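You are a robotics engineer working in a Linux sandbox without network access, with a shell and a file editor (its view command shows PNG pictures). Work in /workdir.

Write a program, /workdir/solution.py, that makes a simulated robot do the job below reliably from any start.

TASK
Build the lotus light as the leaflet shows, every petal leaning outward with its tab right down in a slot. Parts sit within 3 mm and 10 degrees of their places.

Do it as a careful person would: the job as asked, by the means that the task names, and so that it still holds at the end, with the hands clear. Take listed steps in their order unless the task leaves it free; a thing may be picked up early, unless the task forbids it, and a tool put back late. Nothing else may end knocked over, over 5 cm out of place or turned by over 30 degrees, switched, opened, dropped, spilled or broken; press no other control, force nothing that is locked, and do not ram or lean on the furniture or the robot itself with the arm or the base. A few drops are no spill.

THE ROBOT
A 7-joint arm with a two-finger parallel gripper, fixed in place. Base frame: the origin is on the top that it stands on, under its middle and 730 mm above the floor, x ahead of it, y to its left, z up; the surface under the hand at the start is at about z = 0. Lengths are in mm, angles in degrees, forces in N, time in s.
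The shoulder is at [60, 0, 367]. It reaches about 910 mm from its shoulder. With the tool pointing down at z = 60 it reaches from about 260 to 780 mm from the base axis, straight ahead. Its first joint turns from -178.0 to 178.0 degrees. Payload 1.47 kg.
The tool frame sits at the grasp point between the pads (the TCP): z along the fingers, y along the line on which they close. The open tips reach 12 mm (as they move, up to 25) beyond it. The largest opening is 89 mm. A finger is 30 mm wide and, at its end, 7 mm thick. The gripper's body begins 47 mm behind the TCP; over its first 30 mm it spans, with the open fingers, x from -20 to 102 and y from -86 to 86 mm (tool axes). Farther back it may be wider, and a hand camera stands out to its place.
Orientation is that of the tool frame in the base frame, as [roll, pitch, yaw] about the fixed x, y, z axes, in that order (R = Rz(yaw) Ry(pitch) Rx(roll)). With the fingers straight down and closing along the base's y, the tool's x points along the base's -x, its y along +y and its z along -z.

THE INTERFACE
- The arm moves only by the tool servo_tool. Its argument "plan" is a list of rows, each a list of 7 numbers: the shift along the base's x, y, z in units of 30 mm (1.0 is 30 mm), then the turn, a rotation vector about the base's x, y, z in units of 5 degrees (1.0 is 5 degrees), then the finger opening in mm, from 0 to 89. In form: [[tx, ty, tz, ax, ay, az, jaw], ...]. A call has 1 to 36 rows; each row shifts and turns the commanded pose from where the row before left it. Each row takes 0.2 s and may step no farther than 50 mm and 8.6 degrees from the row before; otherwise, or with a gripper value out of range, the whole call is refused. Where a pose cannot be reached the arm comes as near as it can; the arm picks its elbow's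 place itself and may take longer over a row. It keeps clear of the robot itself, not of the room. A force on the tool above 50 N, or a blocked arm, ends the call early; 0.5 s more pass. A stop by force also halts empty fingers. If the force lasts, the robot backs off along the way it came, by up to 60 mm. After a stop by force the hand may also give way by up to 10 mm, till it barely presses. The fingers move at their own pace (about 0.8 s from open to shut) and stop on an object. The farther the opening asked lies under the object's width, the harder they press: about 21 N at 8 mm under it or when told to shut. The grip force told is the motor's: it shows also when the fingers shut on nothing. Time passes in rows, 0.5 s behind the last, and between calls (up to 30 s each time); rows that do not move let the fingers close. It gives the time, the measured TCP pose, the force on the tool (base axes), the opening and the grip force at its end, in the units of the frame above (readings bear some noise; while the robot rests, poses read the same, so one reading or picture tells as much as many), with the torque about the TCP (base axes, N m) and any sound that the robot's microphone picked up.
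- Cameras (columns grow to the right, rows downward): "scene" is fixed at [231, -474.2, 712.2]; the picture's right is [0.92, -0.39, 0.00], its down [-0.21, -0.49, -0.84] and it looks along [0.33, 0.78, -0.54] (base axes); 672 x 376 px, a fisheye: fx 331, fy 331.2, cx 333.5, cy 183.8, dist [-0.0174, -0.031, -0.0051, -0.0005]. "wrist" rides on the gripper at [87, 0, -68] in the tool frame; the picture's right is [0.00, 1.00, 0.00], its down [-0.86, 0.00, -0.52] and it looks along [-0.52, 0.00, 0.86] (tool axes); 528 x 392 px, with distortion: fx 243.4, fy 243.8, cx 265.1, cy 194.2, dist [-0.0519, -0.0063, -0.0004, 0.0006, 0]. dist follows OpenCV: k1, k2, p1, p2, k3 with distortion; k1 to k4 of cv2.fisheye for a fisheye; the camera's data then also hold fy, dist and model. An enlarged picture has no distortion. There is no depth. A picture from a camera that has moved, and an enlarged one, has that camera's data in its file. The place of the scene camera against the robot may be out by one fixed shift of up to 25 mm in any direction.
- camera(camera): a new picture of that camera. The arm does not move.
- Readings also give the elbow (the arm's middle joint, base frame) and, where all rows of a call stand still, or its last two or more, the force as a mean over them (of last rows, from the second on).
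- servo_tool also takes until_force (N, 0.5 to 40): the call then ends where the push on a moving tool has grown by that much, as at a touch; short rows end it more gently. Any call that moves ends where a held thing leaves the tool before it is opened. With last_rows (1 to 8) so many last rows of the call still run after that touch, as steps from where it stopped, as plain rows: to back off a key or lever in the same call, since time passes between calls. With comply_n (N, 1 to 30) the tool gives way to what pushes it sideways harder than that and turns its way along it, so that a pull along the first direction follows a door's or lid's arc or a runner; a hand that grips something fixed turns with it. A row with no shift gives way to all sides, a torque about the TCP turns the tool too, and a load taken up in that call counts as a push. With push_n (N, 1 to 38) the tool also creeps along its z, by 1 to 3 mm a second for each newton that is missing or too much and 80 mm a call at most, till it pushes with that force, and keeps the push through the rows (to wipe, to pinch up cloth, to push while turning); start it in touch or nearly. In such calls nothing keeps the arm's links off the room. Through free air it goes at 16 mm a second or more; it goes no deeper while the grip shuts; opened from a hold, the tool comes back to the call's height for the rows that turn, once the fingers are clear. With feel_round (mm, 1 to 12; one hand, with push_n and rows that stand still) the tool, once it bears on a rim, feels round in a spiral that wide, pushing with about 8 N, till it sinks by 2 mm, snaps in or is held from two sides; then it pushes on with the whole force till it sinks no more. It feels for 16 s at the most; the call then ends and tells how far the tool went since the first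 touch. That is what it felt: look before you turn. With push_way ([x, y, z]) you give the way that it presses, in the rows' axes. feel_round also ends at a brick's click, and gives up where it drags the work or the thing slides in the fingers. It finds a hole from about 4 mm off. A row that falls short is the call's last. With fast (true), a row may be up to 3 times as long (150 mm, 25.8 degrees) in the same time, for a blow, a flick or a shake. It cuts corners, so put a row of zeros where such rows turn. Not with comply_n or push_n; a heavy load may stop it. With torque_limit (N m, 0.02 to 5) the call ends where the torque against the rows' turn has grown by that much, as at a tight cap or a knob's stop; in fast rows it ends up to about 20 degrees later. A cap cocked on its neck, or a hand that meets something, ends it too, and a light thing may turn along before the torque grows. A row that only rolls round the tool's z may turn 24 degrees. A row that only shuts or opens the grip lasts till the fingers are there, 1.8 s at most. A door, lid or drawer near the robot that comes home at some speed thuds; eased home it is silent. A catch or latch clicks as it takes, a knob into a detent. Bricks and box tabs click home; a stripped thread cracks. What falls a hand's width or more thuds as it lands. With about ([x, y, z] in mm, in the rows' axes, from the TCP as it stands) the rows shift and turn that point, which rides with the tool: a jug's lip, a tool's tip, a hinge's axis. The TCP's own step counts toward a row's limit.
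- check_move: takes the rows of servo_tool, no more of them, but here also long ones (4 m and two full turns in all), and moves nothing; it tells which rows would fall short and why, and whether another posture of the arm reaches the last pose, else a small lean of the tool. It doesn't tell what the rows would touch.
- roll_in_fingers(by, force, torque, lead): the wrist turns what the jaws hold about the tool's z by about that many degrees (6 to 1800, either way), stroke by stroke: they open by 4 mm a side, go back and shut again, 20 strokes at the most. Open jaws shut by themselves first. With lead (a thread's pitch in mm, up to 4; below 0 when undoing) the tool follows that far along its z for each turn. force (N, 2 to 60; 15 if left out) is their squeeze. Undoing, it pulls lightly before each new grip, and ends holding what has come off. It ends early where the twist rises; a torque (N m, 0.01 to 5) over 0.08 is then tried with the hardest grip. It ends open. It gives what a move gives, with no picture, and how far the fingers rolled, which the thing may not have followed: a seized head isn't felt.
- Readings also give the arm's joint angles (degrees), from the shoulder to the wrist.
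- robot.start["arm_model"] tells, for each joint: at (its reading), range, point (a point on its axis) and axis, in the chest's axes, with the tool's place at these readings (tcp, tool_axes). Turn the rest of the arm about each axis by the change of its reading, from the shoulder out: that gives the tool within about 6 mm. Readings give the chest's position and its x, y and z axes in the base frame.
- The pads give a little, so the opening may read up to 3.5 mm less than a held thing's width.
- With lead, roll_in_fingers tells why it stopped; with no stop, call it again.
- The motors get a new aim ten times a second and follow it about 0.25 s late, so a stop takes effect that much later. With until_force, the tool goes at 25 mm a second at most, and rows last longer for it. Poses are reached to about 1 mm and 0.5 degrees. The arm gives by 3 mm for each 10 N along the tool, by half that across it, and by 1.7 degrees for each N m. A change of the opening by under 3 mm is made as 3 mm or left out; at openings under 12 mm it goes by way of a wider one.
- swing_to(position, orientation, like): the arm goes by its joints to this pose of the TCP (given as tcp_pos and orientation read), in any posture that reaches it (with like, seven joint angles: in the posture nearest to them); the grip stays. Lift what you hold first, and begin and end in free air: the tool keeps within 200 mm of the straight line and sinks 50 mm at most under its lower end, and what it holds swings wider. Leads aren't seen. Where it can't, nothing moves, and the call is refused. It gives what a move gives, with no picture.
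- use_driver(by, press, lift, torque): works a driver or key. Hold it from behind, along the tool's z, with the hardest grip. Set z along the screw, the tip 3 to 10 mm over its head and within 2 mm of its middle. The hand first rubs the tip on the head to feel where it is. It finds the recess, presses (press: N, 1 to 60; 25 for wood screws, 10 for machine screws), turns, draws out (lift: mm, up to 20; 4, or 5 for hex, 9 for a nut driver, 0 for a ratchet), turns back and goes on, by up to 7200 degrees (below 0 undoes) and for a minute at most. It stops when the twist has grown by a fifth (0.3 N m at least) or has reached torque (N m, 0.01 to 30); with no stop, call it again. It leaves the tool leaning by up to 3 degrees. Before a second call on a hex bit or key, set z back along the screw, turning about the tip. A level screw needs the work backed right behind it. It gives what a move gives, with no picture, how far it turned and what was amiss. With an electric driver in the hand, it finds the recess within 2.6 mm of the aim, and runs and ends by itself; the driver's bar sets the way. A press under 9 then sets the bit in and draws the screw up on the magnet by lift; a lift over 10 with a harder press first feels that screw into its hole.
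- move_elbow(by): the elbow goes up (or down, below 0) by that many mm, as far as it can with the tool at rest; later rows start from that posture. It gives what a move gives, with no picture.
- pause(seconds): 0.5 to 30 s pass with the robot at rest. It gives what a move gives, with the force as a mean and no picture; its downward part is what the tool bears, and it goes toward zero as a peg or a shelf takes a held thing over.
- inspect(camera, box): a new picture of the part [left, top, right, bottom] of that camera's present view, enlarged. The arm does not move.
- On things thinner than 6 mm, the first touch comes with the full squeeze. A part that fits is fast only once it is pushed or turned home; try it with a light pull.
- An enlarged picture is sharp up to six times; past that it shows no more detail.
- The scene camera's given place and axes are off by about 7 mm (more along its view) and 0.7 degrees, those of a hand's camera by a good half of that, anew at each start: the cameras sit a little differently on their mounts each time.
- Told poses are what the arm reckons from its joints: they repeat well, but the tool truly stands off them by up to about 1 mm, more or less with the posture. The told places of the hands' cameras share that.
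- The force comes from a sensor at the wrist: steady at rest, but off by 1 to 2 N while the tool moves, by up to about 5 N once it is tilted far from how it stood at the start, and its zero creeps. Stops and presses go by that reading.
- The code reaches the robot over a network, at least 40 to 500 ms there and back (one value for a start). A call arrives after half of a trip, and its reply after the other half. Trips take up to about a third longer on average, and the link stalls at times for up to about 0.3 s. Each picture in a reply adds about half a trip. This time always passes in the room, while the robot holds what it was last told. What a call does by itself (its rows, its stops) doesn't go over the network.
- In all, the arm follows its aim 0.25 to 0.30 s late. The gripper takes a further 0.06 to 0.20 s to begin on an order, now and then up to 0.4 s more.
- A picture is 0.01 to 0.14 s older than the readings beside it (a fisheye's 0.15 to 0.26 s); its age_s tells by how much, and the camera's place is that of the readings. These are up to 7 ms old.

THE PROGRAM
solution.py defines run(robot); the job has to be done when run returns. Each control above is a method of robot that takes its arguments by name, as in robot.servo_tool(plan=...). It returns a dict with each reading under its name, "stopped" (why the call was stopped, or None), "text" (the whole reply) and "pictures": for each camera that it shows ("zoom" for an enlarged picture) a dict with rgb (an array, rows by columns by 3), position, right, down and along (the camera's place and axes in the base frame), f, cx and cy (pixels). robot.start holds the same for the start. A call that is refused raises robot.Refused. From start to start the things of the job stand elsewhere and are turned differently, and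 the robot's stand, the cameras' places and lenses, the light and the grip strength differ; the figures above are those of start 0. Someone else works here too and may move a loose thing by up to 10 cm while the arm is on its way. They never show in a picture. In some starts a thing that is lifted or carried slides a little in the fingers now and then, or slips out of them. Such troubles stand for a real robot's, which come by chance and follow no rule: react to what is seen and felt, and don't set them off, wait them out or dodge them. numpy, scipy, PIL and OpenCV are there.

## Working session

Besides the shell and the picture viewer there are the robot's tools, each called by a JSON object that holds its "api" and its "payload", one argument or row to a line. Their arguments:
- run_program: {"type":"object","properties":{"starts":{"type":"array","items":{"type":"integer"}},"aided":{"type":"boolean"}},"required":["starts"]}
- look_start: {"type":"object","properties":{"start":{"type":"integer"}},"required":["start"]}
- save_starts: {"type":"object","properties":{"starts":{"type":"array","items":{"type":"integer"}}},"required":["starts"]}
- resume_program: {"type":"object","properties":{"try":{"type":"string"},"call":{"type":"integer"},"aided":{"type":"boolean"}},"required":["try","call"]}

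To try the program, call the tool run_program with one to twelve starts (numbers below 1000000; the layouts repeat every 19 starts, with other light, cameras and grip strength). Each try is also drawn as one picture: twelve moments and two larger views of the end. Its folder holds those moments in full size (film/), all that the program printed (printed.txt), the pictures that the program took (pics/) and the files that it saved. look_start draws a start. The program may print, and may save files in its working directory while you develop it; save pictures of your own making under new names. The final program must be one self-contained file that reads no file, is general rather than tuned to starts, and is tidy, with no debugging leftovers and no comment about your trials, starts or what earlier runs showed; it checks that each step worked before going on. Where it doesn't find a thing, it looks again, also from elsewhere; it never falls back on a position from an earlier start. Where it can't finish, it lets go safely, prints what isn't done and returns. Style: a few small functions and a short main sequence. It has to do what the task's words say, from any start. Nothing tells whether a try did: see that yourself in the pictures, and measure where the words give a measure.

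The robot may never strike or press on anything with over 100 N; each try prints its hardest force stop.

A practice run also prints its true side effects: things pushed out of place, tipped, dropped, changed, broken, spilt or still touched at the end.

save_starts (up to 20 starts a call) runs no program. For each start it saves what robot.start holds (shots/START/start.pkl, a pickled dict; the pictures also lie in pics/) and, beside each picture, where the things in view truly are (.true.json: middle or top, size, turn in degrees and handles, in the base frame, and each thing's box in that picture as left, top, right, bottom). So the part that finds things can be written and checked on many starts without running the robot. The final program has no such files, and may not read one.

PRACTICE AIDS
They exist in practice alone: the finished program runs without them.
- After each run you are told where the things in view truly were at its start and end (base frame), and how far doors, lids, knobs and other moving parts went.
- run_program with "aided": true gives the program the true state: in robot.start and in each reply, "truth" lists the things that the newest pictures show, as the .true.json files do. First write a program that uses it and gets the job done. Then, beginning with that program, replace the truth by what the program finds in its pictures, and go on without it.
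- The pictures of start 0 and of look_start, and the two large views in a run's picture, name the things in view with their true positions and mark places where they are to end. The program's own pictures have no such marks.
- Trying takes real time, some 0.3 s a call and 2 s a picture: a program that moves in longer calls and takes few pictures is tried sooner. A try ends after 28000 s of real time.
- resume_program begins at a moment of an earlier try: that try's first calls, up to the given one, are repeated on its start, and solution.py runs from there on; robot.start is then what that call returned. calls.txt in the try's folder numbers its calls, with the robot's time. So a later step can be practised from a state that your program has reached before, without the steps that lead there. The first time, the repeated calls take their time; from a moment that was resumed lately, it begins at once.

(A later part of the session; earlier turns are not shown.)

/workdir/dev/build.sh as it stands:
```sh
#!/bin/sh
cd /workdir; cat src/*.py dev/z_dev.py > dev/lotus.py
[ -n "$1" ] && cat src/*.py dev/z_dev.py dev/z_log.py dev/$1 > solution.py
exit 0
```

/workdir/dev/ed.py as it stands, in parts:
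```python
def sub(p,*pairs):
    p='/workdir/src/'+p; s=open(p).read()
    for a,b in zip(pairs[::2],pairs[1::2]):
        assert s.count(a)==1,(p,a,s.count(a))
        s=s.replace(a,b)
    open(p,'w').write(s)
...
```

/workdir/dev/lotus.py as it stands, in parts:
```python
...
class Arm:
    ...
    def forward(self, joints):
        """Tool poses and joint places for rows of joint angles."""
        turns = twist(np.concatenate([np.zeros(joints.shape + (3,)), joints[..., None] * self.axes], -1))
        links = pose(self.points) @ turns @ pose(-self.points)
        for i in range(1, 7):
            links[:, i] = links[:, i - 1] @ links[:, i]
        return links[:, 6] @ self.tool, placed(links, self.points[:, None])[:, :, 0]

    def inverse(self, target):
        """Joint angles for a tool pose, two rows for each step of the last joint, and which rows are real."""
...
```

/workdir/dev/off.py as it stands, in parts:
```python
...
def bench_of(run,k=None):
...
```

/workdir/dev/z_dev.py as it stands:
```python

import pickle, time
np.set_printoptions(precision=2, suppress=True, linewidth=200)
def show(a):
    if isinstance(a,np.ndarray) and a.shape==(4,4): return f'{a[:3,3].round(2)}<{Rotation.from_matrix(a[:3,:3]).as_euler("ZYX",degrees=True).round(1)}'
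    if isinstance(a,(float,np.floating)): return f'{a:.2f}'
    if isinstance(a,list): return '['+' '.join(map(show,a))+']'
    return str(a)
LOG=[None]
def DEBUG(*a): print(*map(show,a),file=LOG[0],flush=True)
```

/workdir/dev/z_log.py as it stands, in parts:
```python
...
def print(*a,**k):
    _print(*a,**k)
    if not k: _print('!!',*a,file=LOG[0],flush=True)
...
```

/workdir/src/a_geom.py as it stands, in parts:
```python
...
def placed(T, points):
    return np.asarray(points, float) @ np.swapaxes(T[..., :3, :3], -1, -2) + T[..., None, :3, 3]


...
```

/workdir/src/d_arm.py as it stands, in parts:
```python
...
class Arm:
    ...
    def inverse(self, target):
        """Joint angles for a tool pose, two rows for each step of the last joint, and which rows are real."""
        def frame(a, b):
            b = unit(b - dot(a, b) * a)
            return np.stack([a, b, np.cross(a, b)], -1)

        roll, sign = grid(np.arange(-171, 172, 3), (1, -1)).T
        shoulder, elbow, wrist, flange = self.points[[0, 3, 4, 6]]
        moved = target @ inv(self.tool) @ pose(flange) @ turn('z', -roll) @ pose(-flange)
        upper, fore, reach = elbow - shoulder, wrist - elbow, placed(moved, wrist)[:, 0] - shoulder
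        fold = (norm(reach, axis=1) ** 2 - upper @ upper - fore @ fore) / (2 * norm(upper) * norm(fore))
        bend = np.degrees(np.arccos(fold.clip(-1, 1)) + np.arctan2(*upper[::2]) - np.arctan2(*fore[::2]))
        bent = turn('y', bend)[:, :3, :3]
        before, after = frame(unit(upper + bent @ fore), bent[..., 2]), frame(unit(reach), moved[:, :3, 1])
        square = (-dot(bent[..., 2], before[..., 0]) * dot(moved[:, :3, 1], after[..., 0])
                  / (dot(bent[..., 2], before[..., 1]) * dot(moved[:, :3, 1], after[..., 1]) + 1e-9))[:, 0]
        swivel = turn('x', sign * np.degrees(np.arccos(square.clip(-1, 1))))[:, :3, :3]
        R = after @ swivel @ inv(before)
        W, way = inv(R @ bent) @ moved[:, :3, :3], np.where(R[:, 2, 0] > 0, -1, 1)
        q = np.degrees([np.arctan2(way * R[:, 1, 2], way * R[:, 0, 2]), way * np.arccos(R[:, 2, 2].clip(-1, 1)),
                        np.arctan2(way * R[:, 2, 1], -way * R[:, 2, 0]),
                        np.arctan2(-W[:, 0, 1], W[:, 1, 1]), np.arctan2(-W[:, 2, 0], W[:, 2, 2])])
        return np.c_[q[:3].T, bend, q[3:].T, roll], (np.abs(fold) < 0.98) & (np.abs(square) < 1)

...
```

```bash
cd /workdir; cat src/e_job.py src/f_plan.py
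```

```text
# ---------------------------------------------------------------- looking

class Bench:
    """What is known of the workplace, and the looks that keep it up to date."""

    def __init__(self, robot):
        self.arm = Arm(robot)
        self.eye = Eye(robot.start['pictures']['wrist'], robot.start['tcp_pos'])
        self.fixed, self.loose, self.seated = [TABLE] + MOUNT, [], []
        self.board = self.leaflet = self.base = self.held = None
        self.setbacks = 0

    def solids(self):
        if self.base is None:
            return self.fixed
        return self.fixed + [solid(self.base, (-65, -65, -20), (65, 65, 0), True),
                             solid(self.base, (-85, -85, -20), (85, 85, -14), True)]

    def things(self, but=None):
        """Each known part with its pose."""
        return ([thing for thing in self.loose if thing is not but]
                + [(part, self.base @ seat) for part, seat in self.seated])

    def free_seats(self, part):
        """The empty seats for a part, those far from the robot first."""
        free = [seat for seat in SEATS[part] if all(norm((seat - taken)[:3, 3]) > 5 for _, taken in self.seated)]
        return sorted(free, key=lambda seat: -round(norm((self.base @ seat)[:2, 3])))

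    def gap(self, hands, width, but=None):
        """Least room round the hand on its way straight down to each of some nearby poses."""
        points, boxes = hand_points(width), [solid(shift(), *box) for box in hand_boxes(width)]
        near = [placed(T, part.cloud) for part, T in self.things(but) if norm((T - hands[0])[:2, 3]) < 230]
        near, gap = np.concatenate(near + [np.zeros((0, 3))]), np.full(len(hands), np.inf)
        for height in (0, 10, 22, 36, 60):
            if gap.max() > 0:
                above = raised(hands, height)
                gap = np.min([gap, clearance(above, points, self.solids() + TRUNK), clearance(inv(above), near, boxes)], 0)
        return gap

    def postures(self, hand, spare=3):
        """Postures above this pose from which the hand can go straight down to it."""
        top = hovering(hand)
        return self.arm.postures([hand, pose((hand + top)[:3, 3] / 2, hand[:3, :3]), top], self.solids(), spare)

    def travel(self, joints):
        """Rises clear of the parts, then swings to a posture."""
        if self.arm.pose[2, 3] < HOVER - 5:
            self.arm.move(hovering(self.arm.aim))
        load = placed(self.held[1], self.held[0].cloud[::20]) if self.held else np.zeros((0, 3))
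        self.arm.travel(joints, self.solids() + [solid(shift(), (-2e3, -2e3, 0), (2e3, 2e3, 95))], load)

    def approach(self, hand):
        """Goes to a place above this pose; tells whether the hand can go down to it from there."""
        for joints in self.postures(hand)[:3]:
            with suppress(Trouble):
                self.travel(joints)
                if self.arm.can_reach(hand):
                    return True
        return False

    def photo(self, point, radius):
        """An enlarged picture of what lies within a radius of a point."""
        eye, hand = self.eye, self.arm.pose
        local = placed(inv(hand @ self.camera_in_hand), point)[0]
        half = eye.size / 2 * np.clip(2 * eye.f * radius / norm(local) / eye.size[1], 1 / 6, 1)
        middle = np.clip(local[:2] / local[2] * eye.f + eye.middle, half, eye.size - half)
        reply = self.arm.robot.inspect(camera='wrist', box=np.r_[middle - half, middle + half].tolist())
        return View(reply['pictures']['zoom'], hand, self.arm.width, eye)

    @cached_property
    def camera_in_hand(self):
        start = self.arm.robot.start
        rotation = Rotation.from_euler('xyz', start['orientation'], degrees=True).as_matrix()
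        picture = start['pictures']['wrist']
        return inv(pose(start['tcp_pos'], rotation)) @ pose(picture['position'], camera_axes(picture))

    def look(self, point, radius, away, headings, count, leans=(15, 0, 30, -15)):
        """Pictures of a point from the first few headings that the arm can take."""
        views, taken = [], []
        ray = self.camera_in_hand[:3, 3] + away * np.array([-0.26, 0, 0.966])
        for heading, lean in product(headings, leans):
            if len(views) == count or any(abs((heading - other + 180) % 360 - 180) < 40 for other in taken):
                continue
            hand = pose(point) @ turn('z', heading) @ turn('y', -lean) @ DOWN @ pose(-ray)
            postures = self.gap(hand[None], 60)[0] > 10 and self.arm.postures([hand], self.solids(), 8)
            if postures:
                with suppress(Trouble):
                    self.travel(postures[0])
                    views.append(self.photo(point, radius))
                    taken.append(heading)
        return views

    def find_workplace(self):
        """Finds the base, the board and the leaflet, and learns the camera's errors."""
        self.arm.grip(20)
        views = []
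        for headings in ((-55, 0, 55), (-85, -28, 28, 85)):
            for heading in headings:
                self.travel(np.array([heading, -29, 0, 127, 0, 72, 0], float))
                views.append(self.photo(placed(self.arm.pose @ self.camera_in_hand, [0, 0, 400])[0], 400))
            self.eye.grey = board_hue(views)
            self.base = find_base(views)
            if self.base is not None:
                break
        else:
            raise Trouble('the lotus base was not found')
        self.map_room(views)
        self.calibrate()
        self.map_room(views)

    def map_room(self, views):
        x, y = self.base[:2, 3]
        seeds = [shift(x, y) @ turn('z', yaw) @ shift(35) for yaw in range(-90, 90, 6)]
        board = search(BOARD, seeds, views, (25, 25, 0, 0, 0, 3), rounds=14)[0]
        board = refine(BOARD, board, views, (10, 10, 0, 0, 0, 2), reaches=(16, 12, 8, 5))[0]
        self.board = board @ turn('z', 180 * (board[:2, 0] @ board[:2, 3] < 0))
        seeds = [self.board @ shift(175, y) for y in range(-150, 151, 25)]
        self.leaflet = search(LEAFLET, seeds, views, (10, 12, 0, 0, 0, 1.5))[0]
        self.fixed = [TABLE] + MOUNT + furniture(self.board, self.leaflet)

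    def calibrate(self):
        """Finds the camera's true mount and the base's pose from looks round the base."""
        centre = self.base[:3, 3]
        headings = np.degrees(np.arctan2(centre[1], centre[0])) + np.array([-140, -65, 65, 140, 180, 100, -100, 20, -20])
        views = self.look(centre, 80, 250, headings, 4, leans=(12, 0, -12))
        views += self.look(centre, 80, 250, headings[::-1], 2, leans=(-14, 28))
        fits = []
        for view in views:
            seeds = fits[:1] and [fits[0][1]] or [self.base @ turn('z', yaw) for yaw in range(0, 72, 6)]
            T = search(BASE, seeds, [view], (4, 4, 2, 0, 0, 2))[0]
            T, quality = refine(BASE, T, [view], (5, 5, 5, 1, 1, 3))
            if quality > 0.5:
                fits.append((view, T))
        if len(fits) < 3:
            raise Trouble('the slots of the base could not be made out')
        marks, mount, base = BASE.edges[0][::7], self.eye.mount, fits[0][1]
        base = shift(*base[:2, 3], 26) @ turn('z', rotation_vector(base)[2])
        pixels = [view.project(placed(T, marks)) for view, T in fits]

        def misfit(x):
            self.eye.mount, self.base = mount @ twist(x[:6]), base @ shift(*x[6:9]) @ turn('z', x[9])
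            errors = [view.project(placed(self.base, marks)) - seen for (view, _), seen in zip(fits, pixels)]
            return np.r_[np.ravel(errors) / 2, x[:6] / [5, 5, 5, 1, 1, 1], x[8] / 0.7]
        self.cal = misfit(least_squares(misfit, np.zeros(10), diff_step=None, x_scale=[1, 1, 1, .2, .2, .2, 1, 1, 1, 1]).x)

    def survey(self, spot):
        """Looks at the table round a spot and notes what lies there."""
        spot, facing = np.r_[spot[:2], 25], rotation_vector(self.board)[2] - 90
        views = self.look(spot, 185, 400, facing + np.array([-55, 0, 55, -95, 95, -135, 135, 180]), 3)
        self.loose = [(part, T) for part, T in self.loose if norm(T[:2, 3] - spot[:2]) > 170]
        if len(views) < 2:
            return
        if norm(spot - self.base[:3, 3]) < 60:
            self.review(views)
        cloud = spot + grid(range(-230, 231, 7), range(-230, 231, 7), range(-16, 45, 15))
        cloud = cloud[(distance(cloud, self.solids()) > 0) & (placed(inv(self.board), cloud)[:, 1] < 590)]
        for part in SEATS:
            known = self.things() + [(LEAFLET, self.leaflet)]
            self.loose += [(part, T) for T in detect(part, views, cloud, known, self.solids())]
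        DEBUG('survey', spot, [[p.name, inv(self.board) @ T] for p, T in self.loose])

    def review(self, views):
        """Finds the base anew, and which of its seats are properly filled."""
        if not self.track_base(views):
            seeds = [find_base(views)]
            if seeds[0] is None:
                raise Trouble('the lotus base was lost from view')
            seeds = [seeds[0] @ turn('z', yaw) for yaw in range(0, 72, 6)]
            fits = [refine(BASE, T, views, (5, 5, 0.5, 0, 0, 4)) for T in search(BASE, seeds, views, (3, 3, 0, 0, 0, 2), 4)]
            self.base = max(fits, key=lambda fit: fit[1])[0]
        seats = [(LIGHT, SEATS[LIGHT][0])] + [(part, seat) for part in (PINK, WHITE) for seat in SEATS[part]]
        self.seated = [(part, seat) for part, seat in seats if match(part, self.base @ seat, views) > 0.2]
        self.seated = [(part, seat) for part, seat in self.seated if self.sits(part, seat, views)]

    def track_base(self, views):
        """Corrects the base's pose; tells whether it was seen about where it was."""
        others = self.things() + ([(self.held[0], self.arm.pose @ self.held[1])] if self.held else [])
        T, quality = refine(BASE, self.base, views, (1.5, 1.5, 0.4, 0.1, 0.1, 1), others)
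        DEBUG('  base', inv(self.base) @ T, quality)
        if quality > 0.5:
            self.base = T
        return quality > 0.5

    def sits(self, part, seat, views):
        """Whether the pictures show a part right down in its seat."""
        home = self.base @ seat
        others = [(BASE, self.base)] + [(kind, T) for kind, T in self.things() if norm((T - home)[:3, 3]) > 5]
        fits = [refine(part, raised(home, height), views, (0.7, 0.7, 2, 2, 3, 2), others) for height in (0, 5)]
        T, quality = max(fits, key=lambda fit: fit[1])
        off = inv(home) @ T
        DEBUG('  sits', part.name, off, quality)
        return quality > 0.45 and norm(off[:3, 3]) < 1.8 and norm(rotation_vector(off)) < 7

    def measure_held(self, view):
        """Corrects where the held part is in the hand."""
        part, before = self.held
        squeeze, others = min(1, (self.arm.width + 1) / part.width), [(BASE, self.base)] + self.things()

        def fit(starts):
            doubt = (0.7, 0.7, 0.7, 2, 4, 2, 0.04 * part.soft)
            return max((refine(part, T, [view], doubt, others, squeeze if part.soft else 1) for T in starts),
                       key=lambda fit: fit[1])
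        T, quality = fit([view.hand @ before])
        if quality < 0.65:
            pivots = [view.hand @ before @ pivot(part, angle) for angle in range(-40, 41, 8)]
            T, quality = fit([T, *pivots, *search(part, pivots, [view], (4, 1, 4, 3, 6, 3), keep=3)])
        DEBUG('  held', inv(view.hand @ before) @ T, quality, self.arm.width, self.arm.reading['finger_force'])
        if quality < 0.4:
            raise Trouble(f'the {part.name} could not be made out in the fingers')
        self.held = part, inv(view.hand) @ T


def pivot(part, angle):
    """A turn of a part about the line between the points where it is held."""
    return pose(part.centre) @ turn('y', angle) @ pose(-part.centre)


def board_hue(views):
    """The hue of the dark board, which is the darkest of the table round the robot."""
    table = grid(range(150, 650, 10), range(-600, 600, 10), [6])
    table = table[(norm(table, axis=1) < 650) & (distance(table, MOUNT) > 70)]
    samples = np.concatenate([sample(np.dstack([view.chroma, view.contrast[..., 0], view.clear]), view.project(table))
                              for view in views])
    samples = samples[samples[:, 3] > 0.99]
    return np.median(samples[samples[:, 2] < np.percentile(samples[:, 2], 25), :2], axis=0)


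def find_base(views):
    places = pose(grid(range(100, 750, 15), range(-650, 650, 15), [26]))
    T = search(BASE, places[np.argsort(-match(BASE, places, views))[:5]], views, (8, 8, 0, 0, 0, 20))[0]
    return T if max(match(BASE, T, [view]) for view in views) > 0.5 else None


def detect(part, views, cloud, known, solids):
    """Poses of the parts of one kind that stand out at these candidate points."""
    def blot(shape, T):
        for view in views:
            outline = cv2.convexHull(np.int32(view.project(placed(T, shape.cloud)).clip(-9999, 9999)))
            cv2.fillConvexPoly(view.colours[part.colour], outline, 0.5)

    def is_free(T):
        return distance(placed(T, part.cloud), solids).min() > -(part.sunk + 4) and T[2, 3] > -3

    for shape, T in known:
        blot(shape, T)
    found = []
    for _ in range(14):
        heat = np.array([sample(cv2.blur(v.colours[part.colour], (9, 9)), v.project(cloud), 0.5) for v in views])
        heat = heat.mean(0) + heat.min(0)
        if heat.max() < 1.25:
            break
        peak = cloud[heat.argmax()]
        cloud = cloud[norm(cloud - peak, axis=1) > 20]
        seeds = [pose(peak) @ attitude @ pose(-part.centre) for attitude in part.attitudes]
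        others = known + [(part, T) for T in found]
        fits = [refine(part, T, views, (5, 5, 5, 10, 10, 10), others)
                for T in search(part, seeds, views, (7, 7, 7, 10, 10, 10), keep=3, rounds=10)]
        T, quality = max(fits, key=lambda fit: fit[1] * is_free(fit[0]))
        DEBUG('detect', part.name, peak, T, [q for _, q in fits], match(part, T, views))
        if quality > 0.5 and match(part, T, views) > 0.25 and is_free(T):
            found.append(T)
            blot(part, T)
    return found


# ---------------------------------------------------------------- choosing a grasp

PAD_SPOTS = grid((-12, -8.5, -5, 0, 6), (3, 4.5, 6, 9))


def ways(bench, thing, goals, attitudes):
    """Grasps that leave the hand room where a part lies and at one of the goals, each with its merit.

    attitudes: (cost, turn of the hand about the part's centre) pairs to choose from.
    """
    def worth(gap):
        return np.where(gap > 0.6, 0.35 * np.log(gap.clip(0.6, 5)), -np.inf)

    (part, T), (side, depth) = thing, PAD_SPOTS.T
    hold = np.log(depth) + 0.5 * np.log(np.minimum(15.5 - np.abs(side), 9))
    offsets = DOWN @ pose(np.c_[-side, 0 * side, depth - fingertip(part.width)])
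    options = [(cost + (lean(T @ attitude @ DOWN) / 50) ** 2 + 0.3 * bench.setbacks * RANDOM.random(), attitude)
               for cost, attitude in attitudes if lean(T @ attitude @ DOWN) < 63]
    for cost, attitude in sorted(options, key=lambda option: option[0]):
        grasps = pose(part.centre) @ attitude @ offsets
        merit = hold - cost + worth(bench.gap(T @ grasps, part.width + 6, thing))
        if np.isinf(merit.max()) or not bench.postures(T @ grasps[merit.argmax()], 7):
            continue
        for goal in goals:
            if lean(goal @ grasps[0]) < 78:
                total = merit + worth(bench.gap(goal @ grasps, part.width - 4, thing))
                if np.isfinite(total.max()) and bench.postures(goal @ grasps[total.argmax()], 10):
                    yield total.max(), grasps[total.argmax()]
                    break


def ways_to_seat(bench, thing):
    """Grasps that let the camera watch the part go into its seat."""
    part = thing[0]
    attitudes = [(((angle + 5) / 32) ** 2, spin @ turn('y', -angle)) for spin in part.spins for angle in part.leans]
    return ways(bench, thing, [bench.base @ seat for seat in bench.free_seats(part)], attitudes)


def ways_to_rest(bench, thing):
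    """Any grasps by which the part can be laid down handier."""
    attitudes = [(0, spin @ turn('y', angle) @ turn('z', flip))
                 for spin in thing[0].spins for angle in range(0, 360, 10) for flip in (0, 180)]
    return ways(bench, thing, resting_poses(bench, thing[0]), attitudes)


def resting_poses(bench, part):
    """Poses just above free places on the board, where the part comes to lie handy for its seat."""
    def above(place, tilt):
        T = place @ turn('y', tilt) @ pose(-part.centre)
        return raised(T, 9 - placed(T, part.cloud)[:, 2].min())

    def handy(place):
        taken = [placed(T, kind.centre)[0] for kind, T in bench.things()]
        return (all(norm(other - place[:3, 3]) > 85 for other in taken)
                and distance(place[:3, 3] + ring(50, 10), bench.solids()).min() > 0
                and any(ways_to_seat(bench, (part, raised(above(place, part.rests[0]), -3)))))

    spots = placed(bench.board, grid(range(-100, 101, 50), (-165, -120, -60, 0, 60, 120, 185), [0]))
    spots = sorted(spots, key=lambda spot: abs(norm(spot) - 430))
    places = [pose(spot) @ turn('z', np.degrees(np.arctan2(spot[1], spot[0])) + yaw)
              for spot in spots for yaw in (90, -90, 135, -135, 45, -45)]
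    places = list(islice(filter(handy, places), 4))
    return [above(place, tilt) for tilt in part.rests for place in places]


def choose(bench, part):
    """The next part of this kind to pick up, upright ones first, and the grasp for it."""
    things = sorted((thing for thing in bench.loose if thing[0] is part),
                    key=lambda thing: round(-3 * thing[1][2, 2]) + 0.3 * bench.setbacks * RANDOM.random())
    for planner, thing in product((ways_to_seat, ways_to_rest), things):
        options = list(islice(planner(bench, thing), 4))
        if options:
            return thing, max(options, key=lambda option: option[0])[1]
    raise Trouble(f'no way was found to take hold of a {part.name}')
```

```bash
cd /workdir; cat src/g_steps.py; cat dev/off.py dev/ed.py dev/v.py; cat dev/lying.txt | head -50
```

```text
# ---------------------------------------------------------------- the steps of the job

def find(bench, part):
    """Looks for a loose part, first where the kit keeps it, then all over the table."""
    kept = {LIGHT: (60, -60), PINK: (-5, 310), WHITE: (-5, -280)}[part]
    elsewhere = sorted(product((-180, 40), (-440, -220, 220, 440)), key=lambda spot: norm(np.subtract(spot, kept)))
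    for x, y in [kept, inv(bench.board)[:2] @ bench.base[:, 3], *elsewhere, (-180, 0), (140, 0)]:
        if any(kind is part for kind, _ in bench.loose):
            return
        bench.survey(placed(bench.board, (x, y, 0))[0])
    raise Trouble(f'no {part.name} was found')


def close_on(bench, part):
    """Takes hold. A petal is to be held lightly bent, which narrows its tab; if it springs flat, anew."""
    arm = bench.arm
    for tries_left in (2, 1, 0):
        arm.grip(part.width - 10)
        arm.settle()
        DEBUG('  closed', arm.width, arm.reading['finger_force'], arm.reading['force'])
        if not (part.soft and tries_left and arm.reading['finger_force'] > 12):
            return
        arm.grip(part.width + 4)


def check_held(bench):
    part = bench.held[0]
    DEBUG('  grip', bench.arm.opening, bench.arm.width, bench.arm.reading['finger_force'])
    if bench.arm.reading['finger_force'] < 0.8:
        bench.held = None
        raise Trouble(f'the {part.name} is not in the fingers')


def pick(bench, thing, grasp):
    """Takes a part from above, after two looks to see that it still lies there."""
    arm, (part, T) = bench.arm, thing
    if not bench.approach(T @ grasp):
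        raise Trouble(f'the {part.name} is out of reach')
    others = bench.things(thing) + [(BASE, bench.base)]
    for height in (HOVER - (T @ grasp)[2, 3], 45):
        arm.move(raised(T @ grasp, height), part.width + 6)
        T, quality = refine(part, T, [bench.photo(placed(T, (8, 0, 20))[0], 52)], (1, 1, 0.7, 1, 1, 1), others)
        DEBUG('  seen', inv(thing[1]) @ T, quality)
        if quality < 0.5:
            raise Trouble(f'the {part.name} is no longer where it was')
    arm.move(T @ grasp, until_force=3)
    if norm((arm.pose - T @ grasp)[:3, 3]) > 2.5:
        raise Trouble(f'the fingers met something on the way to the {part.name}')
    bench.loose = [other for other in bench.loose if other is not thing]
    close_on(bench, part)
    bench.held = part, inv(arm.pose) @ T
    arm.move(raised(arm.aim, 20), step=8)
    arm.move(hovering(arm.aim))
    check_held(bench)
    bench.measure_held(bench.photo(placed(arm.pose @ bench.held[1], (0, 0, 10))[0], 42))


def carry(bench, goals):
    """Brings the held part above the first goal that the hand has room at; gives its number."""
    part, in_hand = bench.held
    for index, goal in enumerate(goals):
        hand = goal @ inv(in_hand)
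        if lean(hand) < 80 and bench.gap(hand[None], part.width - 8)[0] > 0 and bench.approach(hand):
            check_held(bench)
            return index
    return None


def release(bench):
    arm, part = bench.arm, bench.held[0]
    arm.grip(part.width + 4)
    bench.held = None
    arm.move(raised(arm.aim, 40), step=12)


def foot_offset(bench, seat):
    """Looks at the held part and its seat; gives where the part's foot is from the seat's mouth."""
    part = bench.held[0]
    check_held(bench)
    mouth = bench.base @ seat @ shift(z=part.sunk - part.tab)
    view = bench.photo(placed(mouth, (4, 0, 14))[0], 44)
    bench.measure_held(view)
    if not bench.track_base([view]):
        raise Trouble('the base is no longer where it was')
    foot = bench.arm.pose @ bench.held[1] @ shift(z=-part.tab)
    DEBUG('  foot', inv(bench.base @ seat @ shift(z=part.sunk - part.tab)) @ foot, bench.arm.reading['force'])
    return (inv(bench.base @ seat) @ foot)[:3, 3] - (0, 0, part.sunk - part.tab)


def lower(bench, seat, height, **manner):
    """Brings the held part in line with its seat, with its foot so high above the seat's mouth."""
    part, in_hand = bench.held
    bench.arm.move(raised(bench.base @ seat, part.sunk + height) @ inv(in_hand), **manner)


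def enter(bench, seat):
    """Lines the held part up over its seat by eye and dips it in; tells whether it went in."""
    lower(bench, seat, 14)
    foot_offset(bench, seat)
    for _ in range(3):
        lower(bench, seat, 2.5, step=6)
        if norm(foot_offset(bench, seat)[:2]) < 1:
            break
    lower(bench, seat, -4, step=1.5, until_force=3)
    offset = foot_offset(bench, seat)
    return offset[2] < -1.2 and norm(offset[:2]) < 2.5


def insert(bench, seat):
    """Puts the held part right down into the seat below it, lets go and checks it."""
    arm, part = bench.arm, bench.held[0]
    if not bench.track_base([bench.photo(bench.base[:3, 3], 85)]):
        raise Trouble('the base is no longer where it was')
    for _ in range(3):
        if enter(bench, seat):
            break
        arm.move(raised(arm.aim, 10), step=4)
    else:
        raise Trouble(f'the {part.name} did not go into its seat')
    lower(bench, seat, -part.sunk - 1.5, step=3, until_force=3)
    DEBUG('  home', inv(bench.base @ seat) @ arm.pose @ bench.held[1], arm.reading['force'], arm.width, arm.reading['finger_force'])
    release(bench)
    views = [bench.photo(placed(bench.base @ seat, (4, 0, 22))[0], 55)]
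    bench.seated.append((part, seat))
    if not (bench.track_base(views) and bench.sits(part, seat, views)):
        bench.seated.pop()
        raise Trouble(f'the {part.name} does not sit right')


def lay_down(bench):
    """Lays the held part on a free place of the board."""
    arm, part = bench.arm, bench.held[0]
    goals = resting_poses(bench, part)
    index = carry(bench, goals)
    if index is None:
        raise Trouble(f'no place was found to lay the {part.name} down')
    hand = goals[index] @ inv(bench.held[1])
    arm.move(raised(hand, 25))
    arm.move(hand, until_force=3)
    release(bench)
    bench.survey(goals[index][:3, 3])


def place(bench):
    """Seats the held part if the camera can watch it go in; else lays it down for a better grasp."""
    part, in_hand = bench.held
    angle = np.degrees(np.arctan2(-in_hand[0, 2], -in_hand[2, 2]))
    watched = not part.soft or in_hand[1, 1] > 0.9 and part.leans[0] - 8 < angle < part.leans[-1] + 6
    seats = bench.free_seats(part) if watched and bench.setbacks % 3 < 2 else []
    index = carry(bench, [bench.base @ seat for seat in seats])
    DEBUG('place', part.name, angle, watched, index)
    if index is None:
        lay_down(bench)
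    else:
        insert(bench, seats[index])
        bench.setbacks = 0


def recover(bench):
    """After a mishap: frees the hand and looks afresh at what lies below it."""
    arm, spot = bench.arm, bench.arm.pose[:3, 3]
    bench.setbacks += 1
    if bench.held is None and arm.opening < 48:
        arm.grip(48)
    bench.survey(bench.base[:3, 3] if norm((spot - bench.base[:3, 3])[:2]) < 110 else spot)


def missing(bench):
    return [part for part in SEATS for _ in range(part.count - sum(kind is part for kind, _ in bench.seated))]


def build(bench):
    """Seats part after part in the leaflet's order, until a last look shows them all in place."""
    step = None
    for _ in range(30):
        try:
            if step:
                step, _ = None, recover(bench)
            if not missing(bench):
                bench.survey(bench.base[:3, 3])
            if not missing(bench) or bench.setbacks > 8:
                return
            if bench.held is None:
                find(bench, missing(bench)[0])
                thing, grasp = choose(bench, missing(bench)[0])
                DEBUG('PICK', thing[0].name, inv(bench.board) @ thing[1], 'grasp', inv(grasp) @ pose(thing[0].centre) @ DOWN, 'lean', lean(thing[1] @ grasp), time.process_time())
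                pick(bench, thing, grasp)
            place(bench)
        except Trouble as trouble:
            print(f'Looking again: {trouble}.')
            step = recover


def run(robot):
    bench = Bench(robot)
    try:
        bench.find_workplace()
        build(bench)
        if bench.held:
            lay_down(bench)
    except Trouble as trouble:
        print(f'Stopped: {trouble}.')
    bench.arm.move(hovering(bench.arm.aim))
    left = ', '.join(part.name for part in missing(bench))
    print(f'Not in place: {left}.' if left else 'The lotus light is built.')
from vis import *
def bench_of(run,k=None):
    d0=glob.glob(f'/workdir/runs/{run}*')[0]; st=pickle.load(open(d0+'/state.pkl','rb'))
    class R: start=st['start']
    b=Bench(R); b.base=st['base']; b.board=st['board']; b.leaflet=st['leaflet']; b.fixed=[TABLE]+MOUNT+furniture(b.board,b.leaflet); b.dir=d0
    if k:
        v=loadv(f'{d0}/v{k:03d}.pkl'); d=v.d; b.base=d['base']; b.view=v; b.eye.mount=d['mount']; b.eye.grey=d['grey']
        for n,T in d['things']:
            s=[s for s in SEATS[NAMES[n]] if np.abs(b.base@s-T).max()<1e-6]
            if s: b.seated.append((NAMES[n],s[0]))
            else: b.loose.append((NAMES[n],T))
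        if d['held']: b.held=(NAMES[d['held'][0]],d['held'][1])
        b.arm.reading=dict(b.arm.reading,tcp_pos=v.hand[:3,3],orientation=Rotation.from_matrix(v.hand[:3,:3]).as_euler('xyz',degrees=True),width=v.width)
    return b
def sub(p,*pairs):
    p='/workdir/src/'+p; s=open(p).read()
    for a,b in zip(pairs[::2],pairs[1::2]):
        assert s.count(a)==1,(p,a,s.count(a))
        s=s.replace(a,b)
    open(p,'w').write(s)
def cut(p,a,b,new):
    p='/workdir/src/'+p; s=open(p).read(); i=s.index(a); j=s.index(b,i) if b else len(s); open(p,'w').write(s[:i]+new+s[j:])
from vis import *
run=sys.argv[1]; ids=[]
for a in sys.argv[2].split(','):
    a=a.split('-'); ids+=range(int(a[0]),int(a[-1])+1)
mode=sys.argv[3] if len(sys.argv)>3 else 'o'; tiles=[]; d0=glob.glob(f'/workdir/runs/{run}*')[0]
for i in ids:
    v=loadv(f'{d0}/v{i:03d}.pkl'); d=v.d
    try: n=pickle.load(open(f'{d0}/v{i+1:03d}.pkl','rb'))
    except Exception: n=d
    if 'r' in mode: tiles.append(label(bgr(v),i))
    if 'o' in mode:
        items=[(NAMES[k],T) for k,T in d['things']]+([(BASE,n['base'])] if n['base'] is not None else [])
        im=draw(v,items); h=n['held'] or d['held']
        if h and d['held']: im=draw(v,[(NAMES[h[0]],v.hand@h[1])],im,min(1,(v.width+1)/NAMES[h[0]].width))
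        tiles.append(label(im,i))
    if 'c' in mode: tiles.append(cmap(v))
    if 'f' in mode: tiles.append(np.uint8(255*np.dstack([v.colours['cream'],v.colours['flame'],v.colours['flame']])))
n=int(sys.argv[4]) if len(sys.argv)>4 else 3
sheet(tiles,n,k=min(1,3.3/n))
LY= {(90, -21): [('w', [505.0, -340.0, 6.0], 44.0, 79)], (74, -43): [('p', [204.0, 212.0, 22.0], -170.0, 37), ('w', [545.0, -378.0, 4.0], -108.0, 73), ('w', [819.0, -144.0, 9.0], 35.0, 74)], (92, 13): [('p', [323.0, 292.0, 21.0], 52.0, 36), ('w', [504.0, -332.0, 6.0], 57.0, 79)], (93, -2): [('p', [229.0, 190.0, 10.0], -156.0, 52), ('p', [304.0, 318.0, 13.0], 94.0, 55)], (92, -12): [('p', [109.0, 508.0, 10.0], 20.0, 52), ('p', [54.0, 317.0, 16.0], 71.0, 52), ('w', [371.0, -132.0, 9.0], 178.0, 74), ('w', [342.0, -51.0, 10.0], -137.0, 73)], (89, -26): [('p', [326.0, -19.0, 17.0], 62.0, 48), ('w', [475.0, -659.0, 8.0], 155.0, 67)], (78, 36): [('p', [180.0, 312.0, 10.0], 147.0, 52)], (45, -65): [('p', [172.0, 356.0, 14.0], 23.0, 39), ('w', [469.0, -325.0, 10.0], 14.0, 73)], (97, 41): [('p', [157.0, 519.0, 7.0], 80.0, 57), ('p', [276.0, 402.0, 22.0], 30.0, 34)], (58, -51): [], (38, -82): [('p', [209.0, 21.0, 22.0], 122.0, 34)], (40, -71): [('p', [483.0, 210.0, 8.0], 77.0, 58), ('w', [459.0, -443.0, 10.0], 88.0, 73)], (55, 80): [('p', [44.0, 422.0, 22.0], 117.0, 33), ('p', [139.0, 477.0, 12.0], -131.0, 52), ('w', [691.0, 56.0, 4.0], 31.0, 73)], (95, -47): [('p', [446.0, 196.0, 18.0], 135.0, 52)], (98, -43): [('p', [467.0, 205.0, 10.0], 111.0, 52)], (44, -82): [], (86, -60): [('p', [321.0, 326.0, 18.0], 85.0, 40), ('w', [140.0, -318.0, 6.0], 168.0, 79)], (54, -83): [('p', [310.0, 241.0, 21.0], 60.0, 36), ('p', [450.0, 283.0, 14.0], -155.0, 45)], (97, -46): [('p', [141.0, 468.0, 4.0], -110.0, 52), ('p', [315.0, 459.0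, 10.0], -4.0, 52), ('w', [504.0, -162.0, 6.0], 18.0, 79)]}
```

```bash
cd /workdir/dev; cat > t18.py <<'E'
from off import *
b=bench_of('022',191); arm=b.arm
print(arm.points.round(1)); print(arm.tool.round(2))
E
python t18.py
```

```text
[[  59.9    0.1  367. ]
 [  59.9    0.1  367. ]
 [  59.9    0.1  660.1]
 [ 112.5    0.1  660. ]
 [  35.     0.1 1002.5]
 [  35.     0.1 1002.5]
 [ -40.9    0.1 1099.6]]
[[  -1.      0.      0.    -40.91]
 [  -0.     -1.     -0.      0.13]
 [   0.     -0.      1.   1249.42]
 [   0.      0.      0.      1.  ]]
```

```bash
cd /workdir/dev; ./build.sh; cat > t18.py <<'E'
from off import *
b=bench_of('022',191); arm=b.arm
q=np.array([[17,-45,-50,169,-42,53,-24.]]); T=arm.forward(q)[0][0]; J,ok=arm.inverse(T)
i=np.where(J[:,6]==-24)[0]; print(J[i],ok[i]); print(T, arm.forward(J[i])[0])
E
python t18.py; cat vis.py | head -12
```

```text
[[ 153.81 -164.82   -3.86  161.32 -151.69  176.81  -24.  ]
 [  26.98  -27.02  -46.43  161.32  -28.32   42.35  -24.  ]] [ True  True]
[[  0.87   0.5   -0.01 280.26]
 [  0.5   -0.87   0.01 -99.47]
 [ -0.    -0.02  -1.   187.73]
 [  0.     0.     0.     1.  ]] [[[  0.87   0.5   -0.01 342.42]
  [  0.5   -0.87   0.01 -74.19]
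  [ -0.    -0.02  -1.   187.54]
  [  0.     0.     0.     1.  ]]

 [[  0.87   0.5   -0.01 342.4 ]
  [  0.5   -0.87   0.01 -74.16]
  [ -0.    -0.02  -1.   187.54]
  [  0.     0.     0.     1.  ]]]
import sys,glob,pickle,time; sys.path.insert(0,'/workdir/dev')
from lotus import *
np.set_printoptions(precision=2,suppress=True,linewidth=180)
def load(fs,eye=None):
    ps=[pickle.load(open(f,'rb')) for f in fs]; eye=eye or Eye(ps[0],ps[0]['tcp']); return [View(p,p['tcp'],eye) for p in ps],ps
def draw(v,items,img=None,sq=1):
    im=np.uint8(v.rgb[...,::-1]).copy() if img is None else img
    for shape,T in items:
        T=T@np.diag([1,sq,1,1]); P,S,C=shape.outline(placed(inv(T),v.pose[:3,3])[0])
        for u in v.project(placed(T,P)):
            if np.abs(u).max()<3000: cv2.circle(im,tuple(int(k) for k in u*16),12,(0,255,255),-1,cv2.LINE_AA,shift=4)
    return im
```

```bash
cd /workdir/dev; python - <<'E'
from ed import *
sub('d_arm.py','placed(moved, wrist)[:, 0]','placed(moved, [wrist])[:, 0]')
E
./build.sh; python t17.py
```

```text
[ 17. -45. -50. 169. -42.  53. -24.] [280.26 -99.47 187.73]<[  29.8    0.1 -179.1] gap [34.] err 0.053 198 nearest 0.0 0.007
     [-119.  -19.   82.  145. -151.  -43.   90.] [ 68. -15. -83. 144. 157. -41. 153.] [-128.  -55.   77.  151. -119.  -66.   54.] [ 31. -61. -64. 167. -57.  68. -12.] [-79. -59.  62. 167.  56.  67. -96.] [-23. -33.  -2. 171.  -1.  43. -54.] [  80.  -63.  -77.  152.  115.  -72. -159.]
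[-54. -40.  42. 169.  42.  52.  60.] [297.69 -58.02 187.88]<[-108.7    6.4  179.5] gap [-47.] err 0.053 198 nearest 0.0 0.007
     [-115.  -14.   84.  145. -150.  -42. -126.] [ 75. -24. -82. 145. 153. -41. -57.] [ 38. -64. -67. 167. -56.  66. 132.] [ 83. -57. -76. 150. 121. -62. -21.] [-22. -33.   5. 171.  13.  43.  81.] [-123.  -51.   79.  151. -118.  -67. -162.]
[-11. -38. -24. 172. -26.  49. -47.] [ 247.58 -127.7   187.99]<[  35.1    5.4 -179.9] gap [15.] err 0.053 210 nearest 2.0 0.007
     [ 61. -16. -79. 147. 151. -43. 150.] [-121.  -24.   79.  147. -153.  -43.   81.] [-131.  -57.   75.  152. -123.  -64.   45.] [ 21. -59. -58. 168. -55.  70. -24.] [ -83.  -63.   63.  169.   53.   67. -105.] [  74.  -62.  -77.  154.  115.  -75. -168.]
[  3. -36. -31. 168. -26.  64.  -5.] [217.05 -98.92 188.4 ]<[   0.4   17.4 -179.5] gap [35.] err 0.056 230 nearest 2.0 0.008
     [-10. -33. -17. 169. -18.  62. -12.] [-128.  -33.   90.  145. -152.  -53.  117.] [-76. -54.  59. 167.  36.  70. -57.] [ -98.   32.   89.  147.  142.  -59. -156.] [ 38. -66. -65. 164. -53.  90.  21.] [-131.  -72.   79.  151. -126.  -77.   81.] [-50.   6.  29. 143. 169. -49. 168.]
[ 35. -24.  23. 166.  23.  34. -52.] [222.6  243.95 185.37]<[  89.6   -5.6 -179.5] gap [53.] err 0.058 174 nearest 2.0 0.008
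     [ 124.   16.  -82.  139. -148.  -40.  108.] [ 57. -24.  -3. 166.   5.  33. -39.] [  3. -38.  57. 163.  51.  48. -72.] [118. -58. -71. 161. -62.  60.   9.] [-17.  13.  77. 137. 164. -36. 162.] [ 158.  -42.  -83.  143.  125.  -52. -156.]
[   1.  -29.  -33.  169.  -37.   29. -143.] [ 331.96 -131.3   191.15]<[ 144.5   11.7 -179.4] gap [38.] err 0.053 174 nearest 2.0 0.008
     [-80. -52.  68. 165.  66.  48. 147.] [ 70. -18. -79. 145. 138. -35.  60.] [-115.  -17.   80.  143. -149.  -32.  -24.] [  30.  -48.  -64.  165.  -66.   49. -123.] [-124.  -46.   77.  150. -113.  -52.  -60.] [  -9.  -27.  -21.  170.  -27.   26. -150.] [ 46.  -2. -66. 141. 169. -29.  24.] [  53. -110.  -75.  163.  -94.  110. -114.]
[array([ -88.12,  -27.48,   52.19,  158.19, -144.94,  -39.73,  150.  ]), array([  41.38,  -22.13,  -46.25,  157.47,  149.1 ,  -38.11, -123.  ]), array([ 71.49, -51.51, -63.91, 163.58, 120.09, -60.22, -87.  ])] [array([ -88.12,  -27.48,   52.19,  158.19, -144.94,  -39.73,  150.  ]), array([  41.38,  -22.13,  -46.25,  157.47,  149.1 ,  -38.11, -123.  ]), array([ 71.49, -51.51, -63.91, 163.58, 120.09, -60.22, -87.  ])]
289 0
   pink petal ############ ############ ......###### ############ ############
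   white petal ############ ############ .+########## .+########## ############
   light ### ### ### ### ### ### ### ### ### ### ### ###
289 -50
   pink petal ############ ############ .....####### ############ ############
   white petal ############ ############ ..+######### ############ ############
   light ### ### ### ### ### ### ### ### ### ### ### ###
289 -100
   pink petal ############ ############ ...+######## ############ ############
   white petal ############ ############ ..########## ############ ############
   light ### ### ### ### ### ### ### ### ### ### ### ###
289 -350
   pink petal ############ ############ ############ ############ ############
   white petal ############ ############ ############ ############ ############
   light ### ### ### ### ### ### ### ### ### ### ### ###
240 169
   pink petal ############ ############ ....+####### ############ ############
   white petal ############ ############ ############ ############ ###########+
   light ### ### ### ### ### ### ### ### ### ### ### ###
275 134
   pink petal ############ +########### ....######## ############ ############
   white petal ############ ############ .########### ############ ###########+
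   light ### ### ### ### ### ### ### ### ### ### ### ###
452 -43
   pink petal ############ ############ ############ ############ ############
   white petal ############ ############ ############ ############ ############
   light ### ### ### ### ### ### ### ### ### ### ### ###
```

```bash
cd /workdir; dev/build.sh z_full.py; ls runs | tail -3
```

```text
020_start9
021_start9
022_start9
```

{"api": "run_program", "payload": {
  "starts": [9]
}}

```text
start 9: the program ran to its end; ended at 455 s after 263 calls; force stops 0; side effects: none; picture: runs/023_start9/film.png
truly, at the start (base frame, mm): electric tea light middle [440.0, -120.0, 25.0], turned -164.0 degrees; pink lotus petal middle [224.0, 247.0, 40.0], turned -90.0 degrees; pink lotus petal middle [314.0, 247.0, 40.0], turned -90.0 degrees; pink lotus petal middle [404.0, 247.0, 40.0], turned -90.0 degrees; pink lotus petal middle [269.0, 137.0, 40.0], turned -90.0 degrees; pink lotus petal middle [359.0, 137.0, 40.0], turned -90.0 degrees; white lotus petal middle [224.0, -440.0, 45.0], turned -90.0 degrees; white lotus petal middle [314.0, -440.0, 45.0], turned -90.0 degrees; white lotus petal middle [404.0, -440.0, 45.0], turned -90.0 degrees; white lotus petal middle [269.0, -340.0, 45.0], turned -90.0 degrees; white lotus petal middle [359.0, -340.0, 45.0], turned -90.0 degrees; lotus base middle [289.0, -100.0, 16.0], turned -90.0 degrees; lotus project board middle [324.0, -100.0, 11.0], turned -90.0 degrees; lotus leaflet middle [589.0, -100.0, 133.0], turned -90.0 degrees
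truly, at the end (base frame, mm): electric tea light middle [294.0, -93.0, 37.0], turned -168.0 degrees; pink lotus petal middle [354.0, -140.0, 44.0], turned -38.0 degrees; pink lotus petal middle [357.0, -51.0, 44.0], turned 34.0 degrees; pink lotus petal middle [273.0, -21.0, 44.0], turned 106.0 degrees; pink lotus petal middle [278.0, 145.0, 41.0], turned -91.0 degrees; pink lotus petal middle [268.0, -165.0, 44.0], turned -110.0 degrees; white lotus petal middle [222.0, -431.0, 45.0], turned -91.0 degrees; white lotus petal middle [312.0, -433.0, 45.0], turned -91.0 degrees; white lotus petal middle [402.0, -435.0, 45.0], turned -91.0 degrees; white lotus petal middle [268.0, -332.0, 45.0], turned -91.0 degrees; white lotus petal middle [359.0, -334.0, 45.0], turned -91.0 degrees; lotus base middle [294.0, -93.0, 16.0], turned -92.0 degrees; lotus project board middle [329.0, -93.0, 11.0], turned -91.0 degrees; lotus leaflet middle [591.0, -101.0, 133.0], turned -91.0 degrees
Looking again: the base is no longer where it was.
Looking again: the pink petal is no longer where it was.
Looking again: the pink petal is no longer where it was.
Looking again: no way was found to take hold of a pink petal.
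Looking again: no way was found to take hold of a pink petal.
Looking again: no way was found to take hold of a pink petal.
Looking again: no way was found to take hold of a pink petal.
Looking again: no way was found to take hold of a pink petal.
Looking again: no way was found to take hold of a pink petal.
Looking again: no way was found to take hold of a pink petal.
Looking again: no way was found to take hold of a pink petal.
Looking again: no way was found to take hold of a pink petal.
Not in place: pink petal, white petal, white petal, white petal, white petal, white petal.
```

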